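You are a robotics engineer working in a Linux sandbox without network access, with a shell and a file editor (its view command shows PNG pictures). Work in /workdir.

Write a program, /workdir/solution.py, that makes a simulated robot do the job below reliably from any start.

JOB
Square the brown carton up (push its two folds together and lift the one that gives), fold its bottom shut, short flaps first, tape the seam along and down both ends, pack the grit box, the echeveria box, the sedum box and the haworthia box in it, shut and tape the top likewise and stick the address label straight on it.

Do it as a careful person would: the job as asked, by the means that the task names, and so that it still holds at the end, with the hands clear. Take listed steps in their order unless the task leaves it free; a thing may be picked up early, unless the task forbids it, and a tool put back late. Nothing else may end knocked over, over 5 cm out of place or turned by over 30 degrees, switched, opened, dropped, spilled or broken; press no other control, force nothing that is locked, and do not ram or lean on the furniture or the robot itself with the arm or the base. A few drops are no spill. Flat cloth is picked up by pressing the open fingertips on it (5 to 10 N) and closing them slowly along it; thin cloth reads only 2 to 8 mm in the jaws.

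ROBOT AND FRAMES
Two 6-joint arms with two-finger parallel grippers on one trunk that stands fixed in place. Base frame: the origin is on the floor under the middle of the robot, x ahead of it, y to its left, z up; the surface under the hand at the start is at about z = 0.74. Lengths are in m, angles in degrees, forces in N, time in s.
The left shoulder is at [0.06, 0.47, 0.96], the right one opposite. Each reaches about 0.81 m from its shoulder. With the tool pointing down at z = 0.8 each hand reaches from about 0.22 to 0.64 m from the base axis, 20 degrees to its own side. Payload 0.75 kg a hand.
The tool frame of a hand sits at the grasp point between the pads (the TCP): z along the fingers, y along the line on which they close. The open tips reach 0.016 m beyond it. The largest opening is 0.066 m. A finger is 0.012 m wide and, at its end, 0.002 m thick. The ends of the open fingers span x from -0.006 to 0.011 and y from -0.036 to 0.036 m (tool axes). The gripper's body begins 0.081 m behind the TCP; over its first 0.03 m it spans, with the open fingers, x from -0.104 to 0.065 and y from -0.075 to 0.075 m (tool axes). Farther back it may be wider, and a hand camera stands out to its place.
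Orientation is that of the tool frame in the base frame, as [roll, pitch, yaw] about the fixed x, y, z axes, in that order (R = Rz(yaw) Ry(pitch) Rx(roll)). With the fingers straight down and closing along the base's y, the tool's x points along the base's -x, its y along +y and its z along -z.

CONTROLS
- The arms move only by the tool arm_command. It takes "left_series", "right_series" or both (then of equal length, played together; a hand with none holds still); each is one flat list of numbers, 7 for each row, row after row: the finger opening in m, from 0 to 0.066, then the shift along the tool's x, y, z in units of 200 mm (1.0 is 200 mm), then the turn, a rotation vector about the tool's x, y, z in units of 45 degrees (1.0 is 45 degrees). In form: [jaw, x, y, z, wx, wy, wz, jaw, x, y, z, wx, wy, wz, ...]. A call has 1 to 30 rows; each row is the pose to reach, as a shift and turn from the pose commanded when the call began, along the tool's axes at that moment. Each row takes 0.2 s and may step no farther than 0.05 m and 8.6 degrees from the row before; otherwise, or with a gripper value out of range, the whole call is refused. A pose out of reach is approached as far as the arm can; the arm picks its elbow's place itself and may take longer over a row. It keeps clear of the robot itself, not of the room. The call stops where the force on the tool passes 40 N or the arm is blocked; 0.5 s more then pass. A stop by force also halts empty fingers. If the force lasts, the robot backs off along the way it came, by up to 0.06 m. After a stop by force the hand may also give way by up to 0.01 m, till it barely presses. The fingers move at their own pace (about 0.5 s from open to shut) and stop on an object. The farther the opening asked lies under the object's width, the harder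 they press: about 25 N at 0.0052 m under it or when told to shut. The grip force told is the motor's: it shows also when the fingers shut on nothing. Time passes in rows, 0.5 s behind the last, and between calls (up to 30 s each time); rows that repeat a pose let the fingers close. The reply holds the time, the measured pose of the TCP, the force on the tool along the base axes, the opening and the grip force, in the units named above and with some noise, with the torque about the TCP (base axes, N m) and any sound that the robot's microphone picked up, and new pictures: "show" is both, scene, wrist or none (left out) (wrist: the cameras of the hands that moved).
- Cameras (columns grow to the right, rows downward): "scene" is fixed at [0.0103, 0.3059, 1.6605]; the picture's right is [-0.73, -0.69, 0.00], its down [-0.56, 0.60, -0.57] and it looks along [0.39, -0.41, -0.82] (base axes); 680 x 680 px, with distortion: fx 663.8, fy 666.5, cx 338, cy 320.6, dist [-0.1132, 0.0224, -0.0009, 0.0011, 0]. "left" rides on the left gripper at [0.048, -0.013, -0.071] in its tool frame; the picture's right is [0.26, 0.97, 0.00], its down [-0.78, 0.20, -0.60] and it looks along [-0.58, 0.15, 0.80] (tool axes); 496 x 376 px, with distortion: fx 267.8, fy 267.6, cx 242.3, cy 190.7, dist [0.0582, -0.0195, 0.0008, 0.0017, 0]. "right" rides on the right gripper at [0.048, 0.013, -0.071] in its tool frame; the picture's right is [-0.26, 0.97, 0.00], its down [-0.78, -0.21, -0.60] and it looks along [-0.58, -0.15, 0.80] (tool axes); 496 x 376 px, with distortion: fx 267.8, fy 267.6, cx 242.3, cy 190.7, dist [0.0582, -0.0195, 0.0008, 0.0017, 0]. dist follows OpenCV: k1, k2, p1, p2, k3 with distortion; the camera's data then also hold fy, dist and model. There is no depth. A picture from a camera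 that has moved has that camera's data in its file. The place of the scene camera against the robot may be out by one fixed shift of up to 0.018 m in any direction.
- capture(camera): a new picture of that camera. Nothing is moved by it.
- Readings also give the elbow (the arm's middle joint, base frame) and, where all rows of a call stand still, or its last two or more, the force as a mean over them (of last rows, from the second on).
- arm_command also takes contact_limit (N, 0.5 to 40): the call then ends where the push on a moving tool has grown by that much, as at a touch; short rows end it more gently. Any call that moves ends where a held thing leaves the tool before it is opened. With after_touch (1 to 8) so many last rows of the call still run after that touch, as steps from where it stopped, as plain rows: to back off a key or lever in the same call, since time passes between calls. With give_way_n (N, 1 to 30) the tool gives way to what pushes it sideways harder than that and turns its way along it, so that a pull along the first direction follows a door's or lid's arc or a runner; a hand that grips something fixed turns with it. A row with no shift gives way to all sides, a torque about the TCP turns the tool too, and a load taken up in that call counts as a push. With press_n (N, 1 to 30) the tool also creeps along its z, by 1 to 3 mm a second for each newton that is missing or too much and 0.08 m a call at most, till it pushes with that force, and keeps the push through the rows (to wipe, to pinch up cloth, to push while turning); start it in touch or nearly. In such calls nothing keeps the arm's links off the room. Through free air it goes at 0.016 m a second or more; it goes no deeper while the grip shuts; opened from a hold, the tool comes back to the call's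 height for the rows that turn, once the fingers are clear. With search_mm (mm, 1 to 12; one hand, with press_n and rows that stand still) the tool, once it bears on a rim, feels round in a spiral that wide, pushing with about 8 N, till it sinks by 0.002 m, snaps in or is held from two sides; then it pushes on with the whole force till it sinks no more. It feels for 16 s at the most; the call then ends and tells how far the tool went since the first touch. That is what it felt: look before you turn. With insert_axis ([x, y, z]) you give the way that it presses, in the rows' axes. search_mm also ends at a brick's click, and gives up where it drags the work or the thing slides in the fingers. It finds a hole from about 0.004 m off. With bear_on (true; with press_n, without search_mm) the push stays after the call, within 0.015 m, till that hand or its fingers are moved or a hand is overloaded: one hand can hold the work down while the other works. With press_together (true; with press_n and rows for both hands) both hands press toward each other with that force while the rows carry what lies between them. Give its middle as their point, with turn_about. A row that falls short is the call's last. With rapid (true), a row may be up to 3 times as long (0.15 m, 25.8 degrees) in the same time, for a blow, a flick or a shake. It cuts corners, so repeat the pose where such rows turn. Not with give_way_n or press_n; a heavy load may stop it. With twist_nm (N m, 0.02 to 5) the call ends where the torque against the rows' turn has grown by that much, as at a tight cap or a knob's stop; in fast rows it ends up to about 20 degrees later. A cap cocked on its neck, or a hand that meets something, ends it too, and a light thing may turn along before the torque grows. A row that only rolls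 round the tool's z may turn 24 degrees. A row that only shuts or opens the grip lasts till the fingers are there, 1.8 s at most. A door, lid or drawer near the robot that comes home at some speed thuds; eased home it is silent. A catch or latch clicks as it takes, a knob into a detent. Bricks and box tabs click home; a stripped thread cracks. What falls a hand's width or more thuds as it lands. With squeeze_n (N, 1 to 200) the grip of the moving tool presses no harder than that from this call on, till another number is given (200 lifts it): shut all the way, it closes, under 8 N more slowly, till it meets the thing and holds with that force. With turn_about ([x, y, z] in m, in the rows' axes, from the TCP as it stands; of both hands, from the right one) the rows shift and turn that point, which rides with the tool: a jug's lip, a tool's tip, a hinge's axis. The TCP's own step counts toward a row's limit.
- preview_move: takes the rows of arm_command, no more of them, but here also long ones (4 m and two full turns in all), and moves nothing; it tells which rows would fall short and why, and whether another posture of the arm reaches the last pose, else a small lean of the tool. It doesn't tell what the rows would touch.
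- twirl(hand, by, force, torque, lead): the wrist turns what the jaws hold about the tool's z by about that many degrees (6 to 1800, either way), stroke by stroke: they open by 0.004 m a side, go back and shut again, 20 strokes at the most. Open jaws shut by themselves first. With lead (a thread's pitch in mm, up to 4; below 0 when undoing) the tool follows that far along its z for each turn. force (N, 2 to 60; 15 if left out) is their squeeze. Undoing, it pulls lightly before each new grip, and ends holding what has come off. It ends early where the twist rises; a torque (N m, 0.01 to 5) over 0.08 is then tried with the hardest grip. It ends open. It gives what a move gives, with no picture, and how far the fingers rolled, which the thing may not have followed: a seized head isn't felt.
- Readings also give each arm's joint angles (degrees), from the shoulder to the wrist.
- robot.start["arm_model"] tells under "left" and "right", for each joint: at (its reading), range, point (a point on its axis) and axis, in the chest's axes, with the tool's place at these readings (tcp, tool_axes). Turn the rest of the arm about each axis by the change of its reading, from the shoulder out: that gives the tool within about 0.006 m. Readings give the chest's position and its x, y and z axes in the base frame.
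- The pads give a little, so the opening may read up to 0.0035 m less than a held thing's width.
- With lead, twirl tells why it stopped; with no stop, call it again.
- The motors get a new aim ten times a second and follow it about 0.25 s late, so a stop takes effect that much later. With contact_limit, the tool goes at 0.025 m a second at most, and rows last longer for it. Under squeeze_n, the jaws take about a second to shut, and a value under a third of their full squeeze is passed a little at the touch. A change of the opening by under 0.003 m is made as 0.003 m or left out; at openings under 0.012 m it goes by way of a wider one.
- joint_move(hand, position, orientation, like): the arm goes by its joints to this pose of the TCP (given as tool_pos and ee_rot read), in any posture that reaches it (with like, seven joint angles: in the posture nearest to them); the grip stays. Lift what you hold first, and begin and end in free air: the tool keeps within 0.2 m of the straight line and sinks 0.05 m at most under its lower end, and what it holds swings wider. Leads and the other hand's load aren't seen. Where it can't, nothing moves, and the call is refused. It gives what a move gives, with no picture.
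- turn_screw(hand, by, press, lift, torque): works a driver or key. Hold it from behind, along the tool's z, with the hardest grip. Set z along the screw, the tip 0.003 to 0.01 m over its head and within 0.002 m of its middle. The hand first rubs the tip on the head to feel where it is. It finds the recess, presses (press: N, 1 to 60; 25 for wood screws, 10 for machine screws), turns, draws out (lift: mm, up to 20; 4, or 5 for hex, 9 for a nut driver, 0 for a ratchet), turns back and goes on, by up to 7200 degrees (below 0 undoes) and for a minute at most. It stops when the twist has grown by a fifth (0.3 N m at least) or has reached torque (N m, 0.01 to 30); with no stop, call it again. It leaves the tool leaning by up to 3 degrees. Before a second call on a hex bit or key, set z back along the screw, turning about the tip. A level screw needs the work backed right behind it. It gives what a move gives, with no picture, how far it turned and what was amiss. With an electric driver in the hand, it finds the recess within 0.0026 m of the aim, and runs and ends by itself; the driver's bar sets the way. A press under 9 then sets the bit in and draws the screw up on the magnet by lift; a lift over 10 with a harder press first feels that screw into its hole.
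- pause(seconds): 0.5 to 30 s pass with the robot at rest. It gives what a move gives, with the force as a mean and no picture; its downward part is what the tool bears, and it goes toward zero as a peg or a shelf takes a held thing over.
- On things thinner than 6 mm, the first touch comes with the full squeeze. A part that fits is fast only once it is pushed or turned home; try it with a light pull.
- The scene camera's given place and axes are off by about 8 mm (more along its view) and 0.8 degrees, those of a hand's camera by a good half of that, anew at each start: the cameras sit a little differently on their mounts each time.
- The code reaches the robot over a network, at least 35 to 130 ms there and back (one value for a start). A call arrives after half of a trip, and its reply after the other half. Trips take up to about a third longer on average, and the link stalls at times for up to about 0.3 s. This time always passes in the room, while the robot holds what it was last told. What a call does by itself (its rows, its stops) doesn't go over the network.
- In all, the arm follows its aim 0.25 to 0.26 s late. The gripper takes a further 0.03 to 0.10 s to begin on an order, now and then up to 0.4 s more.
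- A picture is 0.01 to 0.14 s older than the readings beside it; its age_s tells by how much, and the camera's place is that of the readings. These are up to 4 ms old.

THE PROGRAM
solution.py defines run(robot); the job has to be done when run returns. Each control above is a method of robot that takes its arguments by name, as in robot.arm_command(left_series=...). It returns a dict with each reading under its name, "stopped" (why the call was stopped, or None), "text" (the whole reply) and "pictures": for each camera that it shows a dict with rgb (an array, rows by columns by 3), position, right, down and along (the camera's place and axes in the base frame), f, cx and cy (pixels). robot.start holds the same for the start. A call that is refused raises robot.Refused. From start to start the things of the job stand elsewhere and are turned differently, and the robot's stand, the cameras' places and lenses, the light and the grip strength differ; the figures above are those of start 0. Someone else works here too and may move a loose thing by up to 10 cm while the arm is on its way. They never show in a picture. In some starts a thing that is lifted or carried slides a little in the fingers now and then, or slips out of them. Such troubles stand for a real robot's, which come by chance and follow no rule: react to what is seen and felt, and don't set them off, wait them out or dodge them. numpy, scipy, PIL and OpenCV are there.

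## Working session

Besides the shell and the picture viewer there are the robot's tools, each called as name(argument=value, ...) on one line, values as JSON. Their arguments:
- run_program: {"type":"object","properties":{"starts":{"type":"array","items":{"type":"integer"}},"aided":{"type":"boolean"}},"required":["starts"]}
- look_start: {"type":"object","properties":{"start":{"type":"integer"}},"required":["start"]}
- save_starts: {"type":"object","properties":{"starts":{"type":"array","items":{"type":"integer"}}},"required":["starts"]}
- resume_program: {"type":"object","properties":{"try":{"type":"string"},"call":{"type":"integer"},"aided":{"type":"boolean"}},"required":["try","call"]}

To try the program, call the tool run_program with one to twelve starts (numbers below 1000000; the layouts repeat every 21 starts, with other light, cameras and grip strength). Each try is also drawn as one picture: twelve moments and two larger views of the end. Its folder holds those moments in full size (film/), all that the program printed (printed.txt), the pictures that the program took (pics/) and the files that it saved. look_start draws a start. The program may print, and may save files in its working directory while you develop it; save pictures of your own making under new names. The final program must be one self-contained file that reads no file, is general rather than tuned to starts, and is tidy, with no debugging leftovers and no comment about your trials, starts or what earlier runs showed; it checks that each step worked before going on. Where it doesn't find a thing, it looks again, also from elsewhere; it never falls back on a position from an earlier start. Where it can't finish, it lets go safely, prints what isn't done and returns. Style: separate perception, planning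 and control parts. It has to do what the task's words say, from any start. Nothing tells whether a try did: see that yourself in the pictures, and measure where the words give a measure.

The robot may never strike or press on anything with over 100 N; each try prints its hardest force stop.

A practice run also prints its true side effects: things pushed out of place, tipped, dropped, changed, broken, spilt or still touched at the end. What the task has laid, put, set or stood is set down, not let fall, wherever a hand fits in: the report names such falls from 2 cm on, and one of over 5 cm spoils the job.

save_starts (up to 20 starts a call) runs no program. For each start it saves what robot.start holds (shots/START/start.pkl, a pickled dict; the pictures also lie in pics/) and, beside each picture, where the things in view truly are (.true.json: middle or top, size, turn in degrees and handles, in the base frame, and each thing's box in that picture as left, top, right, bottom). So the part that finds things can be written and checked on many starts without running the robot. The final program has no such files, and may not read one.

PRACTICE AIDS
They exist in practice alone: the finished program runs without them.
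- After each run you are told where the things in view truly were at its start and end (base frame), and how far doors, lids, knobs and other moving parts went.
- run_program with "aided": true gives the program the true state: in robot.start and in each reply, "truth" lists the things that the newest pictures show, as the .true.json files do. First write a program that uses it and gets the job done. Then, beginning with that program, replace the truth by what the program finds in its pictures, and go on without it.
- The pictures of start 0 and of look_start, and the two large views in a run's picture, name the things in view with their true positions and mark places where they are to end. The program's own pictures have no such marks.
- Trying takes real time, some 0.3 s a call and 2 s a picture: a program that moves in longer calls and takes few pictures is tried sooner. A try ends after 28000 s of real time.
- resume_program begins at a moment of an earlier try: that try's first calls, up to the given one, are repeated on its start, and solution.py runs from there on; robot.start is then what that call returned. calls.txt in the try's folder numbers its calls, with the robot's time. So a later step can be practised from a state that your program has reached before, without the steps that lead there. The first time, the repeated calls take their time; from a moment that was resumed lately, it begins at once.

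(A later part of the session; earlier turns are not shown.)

```bash
cd /workdir; for s in 0 2; do tail -22 runs/053_start$s/log.txt | grep -v "^ *\(File\|[~^]\)" | cut -c1-200 | head -5; done; sed -n '/== square/,$p' runs/053_start10/log.txt | grep -v "^ " | cut -c1-220; grep -h "MOVED\|ODD" runs/053_*/log.txt | cut -c1-200 | head -40
```

```text
0 == survey t=0
88 Traceback (most recent call last):
    try: trial(robot)
    for s in STEPS: stage(j, s)
    DEV.stage = name; log('==', name, 't=%.0f' % j.arms.reading['time']); return getattr(j, name)(*args)
0 == survey t=0
43 Traceback (most recent call last):
    try: trial(robot)
    for s in STEPS: stage(j, s)
    DEV.stage = name; log('==', name, 't=%.0f' % j.arms.reading['time']); return getattr(j, name)(*args)
127 == square t=136
127    squaring_place [442 -109] -76.3 -> [435 -170] -74.0 0.2s
134    see flat refit flat_has_stayed 3 [468 -180] -77.8 sure 1.57 
136 place_flat R e[0 2 3] F[-1 0 2] w66 | [458 -178 746] -76 Z[1.0 0.2 0.0] bbf=0 fbf=0 lbf=0 lw=2 rbf=0
138 place_flat R e[1 11 8] F[4 5 6] w66 | [456 -228 747] -74 Z[1.0 0.3 -0.0] bbf=0 fbf=0 lbf=0 lw=2 rbf=0
140 place_flat R e[-1 -1 -3] F[1 0 -4] w66 | [456 -230 746] -74 Z[1.0 0.3 0.0] bbf=0 fbf=0 lbf=0 lw=2 rbf=0
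147    MOVED brown carton [0.44, -0.105, 0.742] -76.0 -> [0.435, -0.159, 0.742] -74.0 tilt 0 since 118 hand 0.22
149    see flat find search 3 [459 -236] -75.0 sure 1.41 
149    squaring_place [439 -163] -75.0 -> [439 -163] -75.0 0.1s
149    best_transfer left Grasp(turn=0, lean=0, tilt=0, offset=np.float64(-0.0)) to [380 140] 0.0 0.3s
154    see echeveria refit approach 1 [386 92] 10.9 sure 1.23 err [3 -3] -0
156 take_box L e[2 -2 4] F[1 0 2] w66 | [456 -230 746] -74 Z[1.0 0.3 0.0] bbf=0 fbf=0 lbf=0 lw=2 rbf=0
158 take_box L e[1 -1 2] F[0 2 3] w49 | [456 -230 746] -74 Z[1.0 0.3 0.0] bbf=0 fbf=0 lbf=0 lw=2 rbf=0
159    MOVED echeveria box [0.383, 0.095, 0.76] -169.0 -> [0.381, 0.095, 0.818] -168.0 tilt 3 since 158 hand 0.09
160 take_box L e[0 -1 -1] F[0 -2 -4] w49 | [456 -230 746] -74 Z[1.0 0.3 0.0] bbf=0 fbf=0 lbf=0 lw=2 rbf=0
161    MOVED echeveria box [0.381, 0.095, 0.818] -168.0 -> [0.377, 0.143, 0.82] -179.0 tilt 3 since 160 hand 0.05
163 put_box L e[1 -1 1] F[4 -4 -2] w49 | [456 -230 746] -74 Z[1.0 0.3 0.0] bbf=0 fbf=0 lbf=0 lw=2 rbf=0
164    MOVED echeveria box [0.376, 0.143, 0.82] -180.0 -> [0.378, 0.141, 0.76] -180.0 tilt 0 since 163 hand 0.04
165 put_box L e[4 -2 10] F[-2 1 12] w49 | [456 -230 746] -74 Z[1.0 0.3 0.0] bbf=0 fbf=0 lbf=0 lw=2 rbf=0
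167 let_go L e[4 -4 10] F[0 -2 1] w66 | [456 -230 746] -74 Z[1.0 0.3 0.0] bbf=0 fbf=0 lbf=0 lw=2 rbf=0
169 let_go L e[0 0 -2] F[-1 1 -3] w66 | [456 -230 746] -74 Z[1.0 0.3 0.0] bbf=0 fbf=0 lbf=0 lw=2 rbf=0
169    squaring_place [439 -163] -75.0 -> [439 -163] -75.0 0.1s
169    best_transfer left Grasp(turn=0, lean=0, tilt=-12, offset=np.float64(-0.0)) to [350 260] 60.0 0.1s
172    see haworthia refit approach 1 [529 130] 48.0 sure 1.51 err [4 -3] 0
174 take_box L e[1 2 4] F[-6 5 2] w66 | [456 -230 746] -74 Z[1.0 0.3 0.0] bbf=0 fbf=0 lbf=0 lw=2 rbf=0
176 take_box L e[3 1 4] F[-6 4 2] w52 | [456 -230 746] -74 Z[1.0 0.3 0.0] bbf=0 fbf=0 lbf=0 lw=2 rbf=0
177    MOVED haworthia box [0.524, 0.133, 0.76] 48.0 -> [0.514, 0.139, 0.829] 48.0 tilt 3 since 176 hand 0.09
178 take_box L e[0 1 -1] F[5 -2 -2] w50 | [456 -230 746] -74 Z[1.0 0.3 0.0] bbf=0 fbf=0 lbf=0 lw=2 rbf=0
179    MOVED haworthia box [0.514, 0.139, 0.829] 48.0 -> [0.438, 0.193, 0.837] 54.0 tilt 0 since 178 hand 0.09
180    MOVED haworthia box [0.438, 0.193, 0.837] 54.0 -> [0.341, 0.262, 0.831] 60.0 tilt 3 since 179 hand 0.12
182 put_box L e[2 0 1] F[5 -2 -1] w50 | [456 -230 746] -74 Z[1.0 0.3 0.0] bbf=0 fbf=0 lbf=0 lw=2 rbf=0
183    MOVED haworthia box [0.341, 0.263, 0.831] 60.0 -> [0.344, 0.259, 0.76] 60.0 tilt 0 since 182 hand 0.05
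184 put_box L e[1 -1 4] F[-3 2 12] w50 | [456 -230 746] -74 Z[1.0 0.3 0.0] bbf=0 fbf=0 lbf=0 lw=2 rbf=0
186 let_go L e[1 -1 4] F[0 2 0] w66 | [456 -230 746] -74 Z[1.0 0.3 0.0] bbf=0 fbf=0 lbf=0 lw=2 rbf=0
188 let_go L e[-1 0 -1] F[0 1 -3] w66 | [456 -230 746] -74 Z[1.0 0.3 0.0] bbf=0 fbf=0 lbf=0 lw=2 rbf=0
188    squaring_place [439 -163] -75.0 -> [439 -163] -75.0 0.1s
198    see flat refit flat_has_stayed 3 [465 -234] -76.1 sure 1.28 
200 open_flat L e[1 -1 5] F[-1 2 2] w0 R e[0 -1 2] F[0 1 2] w0 | [455 -232 746] -74 Z[1.0 0.3 0.0] bbf=0 fbf=0 lbf=0 lw=2 rbf=0
202 open_flat L e[-2 2 0] F[-6 11 16] w0 R e[-3 -1 0] F[-1 -2 12] w0 | [455 -232 746] -74 Z[1.0 0.3 0.0] bbf=0 fbf=0 lbf=0 lw=2 rbf=0
204 open_flat L e[0 2 0] F[-8 20 14] w0 R e[-1 0 -2] F[9 -16 -3] w0 | [453 -223 747] -74 Z[1.0 0.3 0.0] bbf=0 fbf=0? lbf=0 lw=2 rbf=0
205    MOVED brown carton [0.433, -0.15, 0.742] -74.0 -> [0.433, -0.148, 0.772] -74.0 tilt 16 since 204 hand 0.11
206    ODD arm_command {'stopped': 'stopped in row 16 (right hand): the arm was blocked; the commanded pose is now the measured one'}
207 open_flat L e[0 0 0] F[-2 4 5] w0 R e[0 0 0] F[0 0 -1] w0 | [454 -210 811] -73 Z[1.0 0.3 0.0] bbf=0 fbf=0 lbf=0 lw=2 rbf=0
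207 Traceback (most recent call last):
<run_path>.Failure: a move was stopped: stopped in row 16 (right hand): the arm was blocked; the commanded pose is now the measured one

137    MOVED echeveria box [0.364, 0.137, 0.76] 8.0 -> [0.364, 0.138, 0.832] 8.0 tilt 0 since 136 hand 0.09
139    MOVED echeveria box [0.364, 0.138, 0.832] 8.0 -> [0.351, 0.169, 0.834] 0.0 tilt 0 since 138 hand 0.04
142    MOVED echeveria box [0.351, 0.17, 0.833] 0.0 -> [0.351, 0.17, 0.76] 0.0 tilt 0 since 141 hand 0.06
169    MOVED brown carton [0.404, -0.047, 0.742] -82.0 -> [0.406, -0.105, 0.742] -71.0 tilt 0 since 153 hand 0.22
276    MOVED haworthia box [0.516, 0.116, 0.76] -6.0 -> [0.503, 0.123, 0.829] -5.0 tilt 1 since 275 hand 0.09
278    MOVED haworthia box [0.503, 0.123, 0.829] -5.0 -> [0.52, 0.24, 0.831] -2.0 tilt 1 since 277 hand 0.12
279    MOVED haworthia box [0.52, 0.24, 0.831] -2.0 -> [0.494, 0.349, 0.828] 0.0 tilt 0 since 278 hand 0.12
282    MOVED haworthia box [0.493, 0.349, 0.828] 0.0 -> [0.502, 0.348, 0.76] 0.0 tilt 0 since 281 hand 0.05
302    MOVED brown carton [0.404, -0.108, 0.742] -70.0 -> [0.401, -0.096, 0.744] -71.0 tilt 0 since 301 hand 0.13
304    MOVED brown carton [0.401, -0.096, 0.744] -71.0 -> [0.401, -0.094, 0.774] -70.0 tilt 17 since 303 hand 0.12
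305    ODD arm_command {'stopped': 'stopped in row 17 (right hand): the arm was blocked (hand on something outside); the commanded pose is now the measured one'}
147    MOVED brown carton [0.44, -0.105, 0.742] -76.0 -> [0.435, -0.159, 0.742] -74.0 tilt 0 since 118 hand 0.22
159    MOVED echeveria box [0.383, 0.095, 0.76] -169.0 -> [0.381, 0.095, 0.818] -168.0 tilt 3 since 158 hand 0.09
161    MOVED echeveria box [0.381, 0.095, 0.818] -168.0 -> [0.377, 0.143, 0.82] -179.0 tilt 3 since 160 hand 0.05
164    MOVED echeveria box [0.376, 0.143, 0.82] -180.0 -> [0.378, 0.141, 0.76] -180.0 tilt 0 since 163 hand 0.04
177    MOVED haworthia box [0.524, 0.133, 0.76] 48.0 -> [0.514, 0.139, 0.829] 48.0 tilt 3 since 176 hand 0.09
179    MOVED haworthia box [0.514, 0.139, 0.829] 48.0 -> [0.438, 0.193, 0.837] 54.0 tilt 0 since 178 hand 0.09
180    MOVED haworthia box [0.438, 0.193, 0.837] 54.0 -> [0.341, 0.262, 0.831] 60.0 tilt 3 since 179 hand 0.12
183    MOVED haworthia box [0.341, 0.263, 0.831] 60.0 -> [0.344, 0.259, 0.76] 60.0 tilt 0 since 182 hand 0.05
205    MOVED brown carton [0.433, -0.15, 0.742] -74.0 -> [0.433, -0.148, 0.772] -74.0 tilt 16 since 204 hand 0.11
206    ODD arm_command {'stopped': 'stopped in row 16 (right hand): the arm was blocked; the commanded pose is now the measured one'}
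131    MOVED echeveria box [0.396, 0.076, 0.76] -23.0 -> [0.399, 0.137, 0.76] -24.0 tilt 0 since 121 hand 0.09
151    MOVED sedum box [0.498, 0.056, 0.76] 88.0 -> [0.496, 0.067, 0.829] 87.0 tilt 0 since 150 hand 0.09
153    MOVED sedum box [0.496, 0.067, 0.829] 87.0 -> [0.503, 0.154, 0.839] 94.0 tilt 0 since 152 hand 0.09
154    MOVED sedum box [0.503, 0.154, 0.839] 94.0 -> [0.474, 0.244, 0.841] 100.0 tilt 1 since 153 hand 0.10
155    MOVED sedum box [0.474, 0.244, 0.841] 100.0 -> [0.412, 0.327, 0.833] 106.0 tilt 0 since 154 hand 0.11
158    MOVED sedum box [0.411, 0.328, 0.833] 106.0 -> [0.415, 0.321, 0.76] 106.0 tilt 0 since 157 hand 0.06
184    MOVED brown carton [0.508, -0.158, 0.742] -107.0 -> [0.454, -0.157, 0.742] -96.0 tilt 0 since 145 hand 0.28
346    MOVED brown carton [0.453, -0.146, 0.743] -95.0 -> [0.456, -0.143, 0.773] -94.0 tilt 16 since 345 hand 0.12
347    MOVED brown carton [0.456, -0.143, 0.773] -94.0 -> [0.465, -0.134, 0.781] -92.0 tilt 21 since 346 hand 0.12
347    ODD arm_command {'stopped': 'stopped in row 16 (right hand): the arm was blocked (hand on something outside); the commanded pose is now the measured one'}
138    MOVED echeveria box [0.535, 0.042, 0.76] -109.0 -> [0.526, 0.054, 0.828] -109.0 tilt 0 since 137 hand 0.09
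140    MOVED echeveria box [0.526, 0.054, 0.828] -109.0 -> [0.454, 0.12, 0.833] -130.0 tilt 4 since 139 hand 0.10
141    MOVED echeveria box [0.454, 0.12, 0.833] -130.0 -> [0.351, 0.204, 0.828] -150.0 tilt 6 since 140 hand 0.13
144    MOVED echeveria box [0.351, 0.204, 0.828] -150.0 -> [0.348, 0.196, 0.76] -151.0 tilt 0 since 143 hand 0.05
158    MOVED sedum box [0.388, 0.096, 0.76] -68.0 -> [0.388, 0.096, 0.835] -68.0 tilt 0 since 157 hand 0.09
160    MOVED sedum box [0.388, 0.096, 0.835] -68.0 -> [0.437, 0.222, 0.837] -64.0 tilt 0 since 159 hand 0.15
161    MOVED sedum box [0.437, 0.222, 0.837] -64.0 -> [0.439, 0.343, 0.836] -61.0 tilt 0 since 160 hand 0.13
164    MOVED sedum box [0.438, 0.343, 0.836] -61.0 -> [0.438, 0.343, 0.762] -61.0 tilt 1 since 163 hand 0.06
191    MOVED brown carton [0.496, -0.142, 0.742] -78.0 -> [0.434, -0.148, 0.742] -76.0 tilt 0 since 118 hand 0.27
```

```bash
cd /workdir && wc -l src/*.py dev/*.py
```

```text
    25 src/0_head.py
   194 src/1_geometry.py
   213 src/2a_camera.py
    83 src/2b_things.py
   137 src/2c_matching.py
   203 src/2d_finding.py
   190 src/3a_body.py
   384 src/3b_plans.py
   102 src/3c_boxes.py
   242 src/4_control.py
   443 src/5_job.py
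    76 dev/ba.py
    37 dev/base0.py
     6 dev/build.py
    26 dev/cam.py
    33 dev/chk.py
    33 dev/collect.py
    12 dev/crop.py
    26 dev/data.py
    44 dev/dry.py
     1 dev/dry_more.py
    49 dev/fitmodel.py
   122 dev/harness.py
     3 dev/hdr.py
    80 dev/kin.py
     9 dev/lay.py
     4 dev/lib.py
    15 dev/mont.py
    80 dev/mot.py
    95 dev/old_ops.py
    36 dev/ops.py
    27 dev/plan_view.py
     6 dev/st.py
    26 dev/vw.py
  3062 total
```

```bash
cd /workdir && cat src/5_job.py
```

```text
# ----------------------------------------------------------------------------
# The job
# ----------------------------------------------------------------------------

class Worker:
    """Moving about, looking, and keeping track of the things."""

    def __init__(self, robot):
        self.arms = Arms(robot, Calibration())
        self.scene = Scene()

    @property
    def things(self):
        return self.scene.things

    @property
    def carton(self):
        return self.scene.carton

    @property
    def rim(self):
        return self.scene.carton.rim

    def set_flaps(self, angles):
        self.scene.carton = self.carton.with_flaps(angles)

    def blocks(self, *without):
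        unknown = [] if self.scene.table else [Block(vec(0.5, 0, 0.78), np.eye(3), vec(0.6, 1.6, 0.08))]
        return [BOARD] + unknown + self.scene.blocks(*without)

    def reach(self, hand, way, *without):
        """Bring the hand to the start of the way, in the posture that follows it best."""
        q, comfort = best_posture(hand, way)
        if comfort < -9:
            raise Failure(f"the {hand} arm cannot follow its way from {np.round(way[0].p, 2)}")
        if way[0].jaw != self.arms.goal(hand).jaw:
            self.arms.grip(hand, way[0].jaw, rows=1)
        other = self.arms.spheres(OTHER[hand])
        if Room([], other).gap(*self.arms.spheres(hand, q), table=False) < 0.01:
            self.park(OTHER[hand])
        self.arms.travel(hand, q, self.blocks(*without))

    def park(self, *hands):
        for hand in hands or HANDS:
            if np.abs(self.arms.state[hand].q - PARKED[hand]).max() > 5:
                self.arms.travel(hand, PARKED[hand], self.blocks())

    def look_at(self, target, hands=HANDS):
        """Views of a place from the hands and from the scene camera."""
        for hand in hands:
            self.reach(hand, [best_viewpoint(hand, target, Room(self.blocks()))])
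        return [self.arms.view(name) for name in (*hands, "scene")]

    def overview(self, turn=0):
        """Views of the whole table."""
        views = []
        for hand, x, y, azimuth, dip, distance in OVERVIEWS:
            self.park(OTHER[hand])
            goal = viewpoint(vec(x, y, TABLE), azimuth + turn, dip, distance)
            if merit(hand, [goal], Room(self.blocks())) > 0:
                self.reach(hand, [goal])
                views.append(self.arms.view(hand))
        self.park()
        return views + [self.arms.view("scene")]

    def survey(self):
        """Calibrate the arms and the cameras, and find everything."""
        arms, scene = self.arms, self.scene
        self.park()
        views = [arms.view("scene")]
        for hand in HANDS:
            for q in SURVEY[hand]:
                arms.travel(hand, vec(*q), self.blocks())
                views.append(arms.view(hand))
            self.park(hand)
        arms.calibration.solve(views)
        for hand in HANDS:
            arms.rest_here(hand)
        views += self.overview()
        scene.table = find_table(views)
        for name in ("flat", "gun", "label", *reversed(BOX_SIZES)):
            if not scene.find(name, views):
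                self.search(name)

    def search(self, name):
        """Look for a thing round its last place, and then all over the table."""
        if name in self.things:
            views = self.look_at(self.things[name].centre)
            if self.scene.find(name, self.scene.uncluttered(views), 0.13):
                return
        for turn in (0, 25, -25):
            if self.scene.find(name, self.scene.uncluttered(self.overview(turn))):
                return
        raise Failure(f"the {name} cannot be found")

    def see_carton(self, *free_flaps):
        for hands in (HANDS, HANDS[::-1]):
            views = self.look_at(vec(*self.carton.pose[:2], TABLE + 0.1), hands)
            carton, sureness = find_carton(views, self.carton, free_flaps)
            if sureness > 1:
                self.scene.carton = carton
                self.scene.update(views)
                return views
        raise Failure("the carton cannot be found")

    def approach(self, hand, name, way):
        """Bring the hand to the way's start and look at the thing from there.
        False if the thing is no longer where the way was planned for."""
        self.reach(hand, way)
        planned, views = self.things[name], self.scene.uncluttered([self.arms.view(hand)])
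        seen, sureness = self.scene.refit(name, views)
        if sureness > 1 and is_near(pose_of(seen), pose_of(planned), 0.012, 10):
            self.things[name] = seen
            return True
        self.search(name)
        if not is_near(pose_of(self.things[name]), pose_of(planned), 0.008, 6):
            return False
        self.reach(hand, way)
        return True

    def holds(self, hand, width):
        return width - 0.006 < self.arms.opening(hand) < OPEN - 0.004

    def let_go(self, hand, *way, jaw=OPEN):
        self.arms.grip(hand, jaw)
        self.arms.load[hand] = Load()
        self.arms.move(**{hand: [replace(goal, jaw=jaw) for goal in way]}, speed=0.1)


class BoxSteps(Worker):
    """Putting boxes aside and packing them."""

    def boxes(self):
        return [name for name in BOX_SIZES if name in self.things]

    def take_box(self, hand, name, grasp):
        """Lift the box; False if it was not where it had been, or did not stay in the fingers."""
        arms = self.arms
        self.park(OTHER[hand])
        if not self.approach(hand, name, grasp.way(self.things[name])):
            return False
        box = self.things[name]
        way = grasp.way(box)
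        arms.move(**{hand: way}, speed=0.08)
        if arms.grip(hand, 0.0, BOX_SQUEEZE, 6) > box.size[1] - 0.008:
            held = grasp.held(box.size)
            arms.load[hand] = Load(1.2, held.centre, outline=held.lattice())
            arms.move(**{hand: replace(way[0], jaw=0.0)}, speed=0.08)
            if self.holds(hand, box.size[1]):
                return True
        self.let_go(hand, way[0])
        self.search(name)
        return False

    def put_box(self, hand, name, way, jaw):
        """Set the held box down at the way's end; False if it was lost before."""
        arms, way = self.arms, [replace(goal, jaw=0.0) for goal in way]
        self.reach(hand, way, name)
        arms.move(**{hand: way[:-1]}, speed=0.1)
        arms.move(**{hand: way[-1].shifted(-0.002 * UP)}, speed=0.05)
        held = self.holds(hand, self.things[name].size[1])
        self.let_go(hand, *way[-2::-1], jaw=jaw)
        if not held:
            self.search(name)
        return held

    def transfer(self, name, spots, obstacles):
        """Take a box to the best of the rated spots; False if no hand can."""
        plan = best_transfer(self.things[name], spots, Room(obstacles))
        if plan is not None:
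            hand, grasp, place = plan
            if (self.take_box(hand, name, grasp)
                    and self.put_box(hand, name, grasp.settled().way(place), OPEN)):
                self.things[name] = place
        return plan is not None

    def put_one_aside(self, area):
        """Take one box out of the area, or from where the carton will bar it; False if none is there."""
        later = Carton("upright", pose_of(WORK_PLACE), 0, (0, -30, 0, -40)).plates()
        for name in self.boxes():
            box, others = self.things[name], self.blocks(name, "flat")
            if (clash(area, [box], 0.005)
                    or not any(rated_grasps(hand, box, MOVING_GRASPS, Room(others + later))
                               for hand in HANDS)):
                for barred in (others + area + later, self.blocks(name) + [box]):
                    if self.transfer(name, spare_spots(box, self.scene.table, Room(barred)),
                                     self.blocks(name)):
                        return True
        return False

    def pack_box(self, slot, name):
        for _ in range(6):
            box, others = self.things[name], self.blocks(name)
            grasps = rated_grasps("right", box, PACKING_GRASPS, Room(others))
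            if grasps:
                grasp = grasps[0][1]
                way = packing_way(self.rim, slot, grasp.held(box.size))
                if (self.take_box("right", name, grasp)
                        and self.put_box("right", name, way, box.size[1] + 0.008)):
                    del self.things[name]
                    return
            elif not (self.transfer(name, handover_spots(box.size, self.scene.table, Room(others)), others)
                      or self.transfer(name, spare_spots(box, self.scene.table, Room(others)), others)):
                break
        raise Failure(f"the {name} box could not be packed")

    def pack(self):
        for slot, name in enumerate(BOX_SIZES):
            if name in self.things:
                self.pack_box(slot, name)


class CartonSteps(BoxSteps):
    """Squaring, folding and turning the carton."""

    def begin(self, **ways):
        """Bring the hands to the starts of their ways, and see that the carton has stayed."""
        for hand, way in ways.items():
            self.reach(hand, way)
        seen, sureness = find_carton([self.arms.view(name) for name in (*ways, "scene")],
                                     self.carton, rigid=True)
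        if sureness > 1 and not is_near(seen.pose, self.carton.pose, 0.02, 8):
            raise Failure("the carton has moved")

    def place_flat(self):
        """Clear the table's middle and draw the flat carton there."""
        for _ in range(12):
            flat = self.things["flat"]
            place = squaring_place(flat, gun_blocks(self.things["gun"]) + [feeder_of(self.things["label"])],
                                   [self.things[name] for name in self.boxes()])
            if place is None:
                break
            if self.put_one_aside([squaring_lane(place), *slide_track(flat, place), *WORK_AREA]):
                continue
            if place is flat:
                return
            legs = sliding_legs(flat, place)
            self.park("left")
            self.reach("right", goals_of(legs, "right"))
            if self.flat_has_stayed():
                self.arms.perform(legs)
                self.things["flat"] = place
            self.search("flat")
        raise Failure("there is no room to square the carton")

    def flat_has_stayed(self):
        seen, sureness = self.scene.refit("flat", [self.arms.view(name) for name in (*HANDS, "scene")])
        return sureness < 1 or is_near(pose_of(seen), pose_of(self.things["flat"]), 0.012, 5)

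    def open_flat(self):
        arms = self.arms
        self.place_flat()
        base = lower_wall(self.things["flat"])
        legs = opening_legs(base)
        over = overbending_way(base, 100, 140)
        self.reach("left", goals_of(legs, "left"))
        self.reach("right", goals_of(legs, "right") + over)
        if not self.flat_has_stayed():
            self.search("flat")
            raise Failure("the flat carton has moved")
        arms.perform(legs)
        del self.things["flat"]
        self.scene.carton = Carton("lying", pose_of(base))
        self.park("left")
        self.overbend(base, over)

    def overbend(self, base, way):
        arms = self.arms
        arms.move(right=way, speed=0.03)
        arms.pause(12)
        off = fold_lifter(base, 85).shifted(0.01 * UP)
        arms.move(right=way[-2::-1] + [off, off.shifted(base.way(0.04, 0, 0.05))], speed=0.04)
        self.see_carton()

    def square(self):
        if self.carton is None:
            self.open_flat()

    def stand(self):
        arms = self.arms
        enter, carry, leave = standing_ways(self.rim, WORK_PLACE)
        self.park("left")
        self.begin(right=enter + carry + leave)
        arms.move(right=enter[1:], speed=0.08)
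        arms.grip("right", 0.0)
        arms.move(right=carry[:-1], speed=0.08, spin=25)
        arms.move(right=carry[-1], speed=0.03)
        arms.grip("right", 0.03)
        arms.move(right=leave, speed=0.1)
        self.scene.carton = Carton("bottom up", pose_of(WORK_PLACE), self.carton.skew)
        self.see_carton()

    def fold_short_flaps(self):
        arms, upright = self.arms, self.carton.stance == "upright"
        ways = {hand: short_flap_way(self.rim, hand, 126 if upright else 135) for hand in HANDS}
        self.begin(**ways)
        arms.move(**{hand: ways[hand][1] for hand in HANDS})
        arms.move(**{hand: ways[hand][2:-3] for hand in HANDS}, speed=0.06)
        arms.pause(10)
        arms.move(**{hand: ways[hand][-3:] for hand in HANDS}, speed=0.06)
        self.set_flaps({RIGHT: 75, LEFT: 75})
        self.see_carton(*((FAR, NEAR) if upright else ()))

    def fold_long_flaps(self):
        """Ends with the left hand holding both flaps down."""
        arms, rim, flaps = self.arms, self.rim, self.carton.flaps
        wedge, near = wedge_way(rim), near_flap_way(rim, flaps[NEAR])
        enter = [flap_pinch(rim, flaps[FAR], 0.05, back) for back in (0.07, 0)]
        fold = [flap_pinch(rim, angle, 0.0) for angle in np.linspace(flaps[FAR], 39, 5)]
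        further = [flap_pinch(rim, angle, 0.0) for angle in (52, 65)]
        self.begin(left=enter + fold + further, right=wedge)
        arms.move(left=enter, speed=0.06)
        arms.move(right=wedge, speed=0.06)
        arms.grip("left", 0.0)
        arms.move(left=fold, speed=0.04, spin=20)
        arms.move(right=wedge[::-1], speed=0.08)
        arms.move(left=further, speed=0.04, spin=20)
        self.set_flaps({FAR: 65})
        arms.travel("right", best_posture("right", near)[0], self.blocks())
        arms.move(right=near[1])
        arms.move(right=near[2:-1], left=[against(further[-1], goal) for goal in near[2:-1]], speed=0.05)
        arms.move(left=flap_pinch(rim, 42, 0.0), spin=20)
        arms.grip("left", 0.02)
        arms.move(left=flap_pinch(rim, 42, 0.02, 0.07), speed=0.06)
        self.set_flaps({FAR: 40, NEAR: 90})
        press = seam_press_way(rim)
        arms.grip("left", OPEN, rows=1)
        arms.travel("left", best_posture("left", press + steady_way(rim))[0], self.blocks())
        arms.move(left=press, speed=0.08)
        arms.move(right=near[-1])
        self.set_flaps(dict.fromkeys(range(4), 90))

    def turn_over(self):
        ways = turning_ways(self.rim, WORK_PLACE)
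        self.begin(**{hand: [goal for way in ways.values() for goal in way[hand]] for hand in HANDS})
        for name, way in ways.items():
            self.arms.move(**way, speed=0.025 if name in ("clamp", "down") else 0.07, spin=30)
        self.scene.carton = Carton("upright", pose_of(WORK_PLACE))
        self.see_carton()

    def spread_flaps(self):
        arms = self.arms
        ways = {hand: spreading_way(self.rim, hand) for hand in HANDS}
        self.begin(**ways)
        arms.move(**{hand: ways[hand][1] for hand in HANDS}, speed=0.08)
        arms.lead(6, **{hand: ways[hand][2:-2] for hand in HANDS})
        arms.pause(5)
        arms.move(**{hand: ways[hand][-2:] for hand in HANDS}, speed=0.06)
        self.set_flaps({FAR: -25, NEAR: -40})
        self.see_carton(FAR, NEAR)


class SealingSteps(CartonSteps):
    """Taping and labelling."""

    def take_gun(self):
        arms = self.arms
        for _ in range(3):
            grip = gun_grip(self.things["gun"])
            if self.approach("right", "gun", [grip.shifted(0.09 * UP), grip, grip.shifted(0.15 * UP)]):
                break
        gun = self.gun_place = self.things.pop("gun")
        grip = gun_grip(gun)
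        arms.move(right=[grip.shifted(0.06 * UP), grip], speed=0.08)
        arms.grip("right", 0.0, rows=5)
        self.hold_gun(gripped_gun())
        arms.move(right=grip.shifted(0.06 * UP, jaw=0.0), speed=0.03)
        arms.move(right=arms.easiest("right", gun_turns(gun)), speed=0.1)
        self.see_held_gun()

    def hold_gun(self, held):
        self.held_gun = held
        self.arms.load["right"] = Load(3.8, held.at(0.03, 0, 0), held.at(*ROLLER))

    def see_held_gun(self):
        if not self.holds("right", 0.022):
            raise Failure("the tape gun has left the hand")
        held, sureness = find_held_gun(self.arms.view("right"), self.arms.pose("right"), self.held_gun)
        if sureness > 1:
            self.hold_gun(held)

    def roll(self, stretch, speed=0.04):
        self.arms.move(right=gun_way(self.held_gun, self.rim, *TAPING[stretch]), speed=speed, spin=20)

    def put_gun_back(self):
        arms, gun = self.arms, self.gun_place
        self.see_held_gun()
        down = carrying(self.held_gun, gun)
        arms.move(right=arms.easiest("right", [way[::-1] + [down.shifted(0.02 * UP)]
                                               for way in gun_turns(gun)]), speed=0.12)
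        arms.move(right=down, speed=0.02)
        self.let_go("right", down.shifted(0.09 * UP), jaw=0.045)
        self.things["gun"] = gun

    def tape(self):
        """Begins with the left hand holding the flaps down."""
        arms, pressed = self.arms, seam_press_way(self.rim)[-1]
        views = self.look_at(self.rim.at(0, 0, -0.03), ["right"]) + [arms.view("left")]
        carton, sureness = find_carton(views, self.carton, rigid=True)
        if sureness > 1:
            self.scene.carton = carton
        steady = steady_way(self.rim)
        self.take_gun()
        self.roll("bring", 0.12)
        self.roll("start")
        arms.move(left=[pressed.shifted(0.02 * UP), pressed.shifted(self.rim.way(-0.02, 0.06, 0.03), jaw=0.0)]
                  + steady, speed=0.08)
        self.roll("finish")
        self.roll("cut")
        self.roll("leave", 0.1)
        arms.move(left=steady[::-1], speed=0.08)
        self.put_gun_back()
        self.see_carton(FAR, NEAR)

    def stick_label(self):
        arms, rim = self.arms, self.rim
        room = Room(self.blocks("label", "feeder", "carton"))
        ways = max((label_ways(self.things["label"], rim, roll) for roll in (-90, 90)),
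                   key=lambda ways: merit("left", sum(ways.values(), []), room))
        self.park("right")
        self.reach("left", sum(ways.values(), []))
        arms.move(left=ways["enter"], speed=0.06)
        arms.grip("left", 0.0, rows=5)
        arms.move(left=ways["peel"], speed=0.04)
        arms.move(left=ways["bring"], speed=0.08)
        arms.move(left=ways["lay"], speed=0.03)
        self.reach("right", [label_press(rim, 0.03, 0.03, rise=0.06), label_press(rim, -0.04, 0.03)])
        arms.move(right=[label_press(rim, 0.03, 0.03, rise=0.01), label_press(rim, 0.03, 0.03)], speed=0.05)
        arms.move(left=ways["leave"], speed=0.03)
        arms.move(right=[label_press(rim, x, 0.03, rise=rise) for x, rise in
                         ((0.03, 0.012), (0, 0.012), (0, 0), (0, 0.012), (-0.038, 0.012), (-0.038, 0),
                          (-0.038, 0.06))], speed=0.05)
        self.see_carton()


STEPS = ["survey", "square", "stand", "fold_short_flaps", "fold_long_flaps", "tape", "turn_over",
         "spread_flaps", "pack", "see_carton", "fold_short_flaps", "fold_long_flaps", "tape", "stick_label", "park"]


def run(robot):
    job = SealingSteps(robot)
    for step in STEPS:
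        getattr(job, step)()
```

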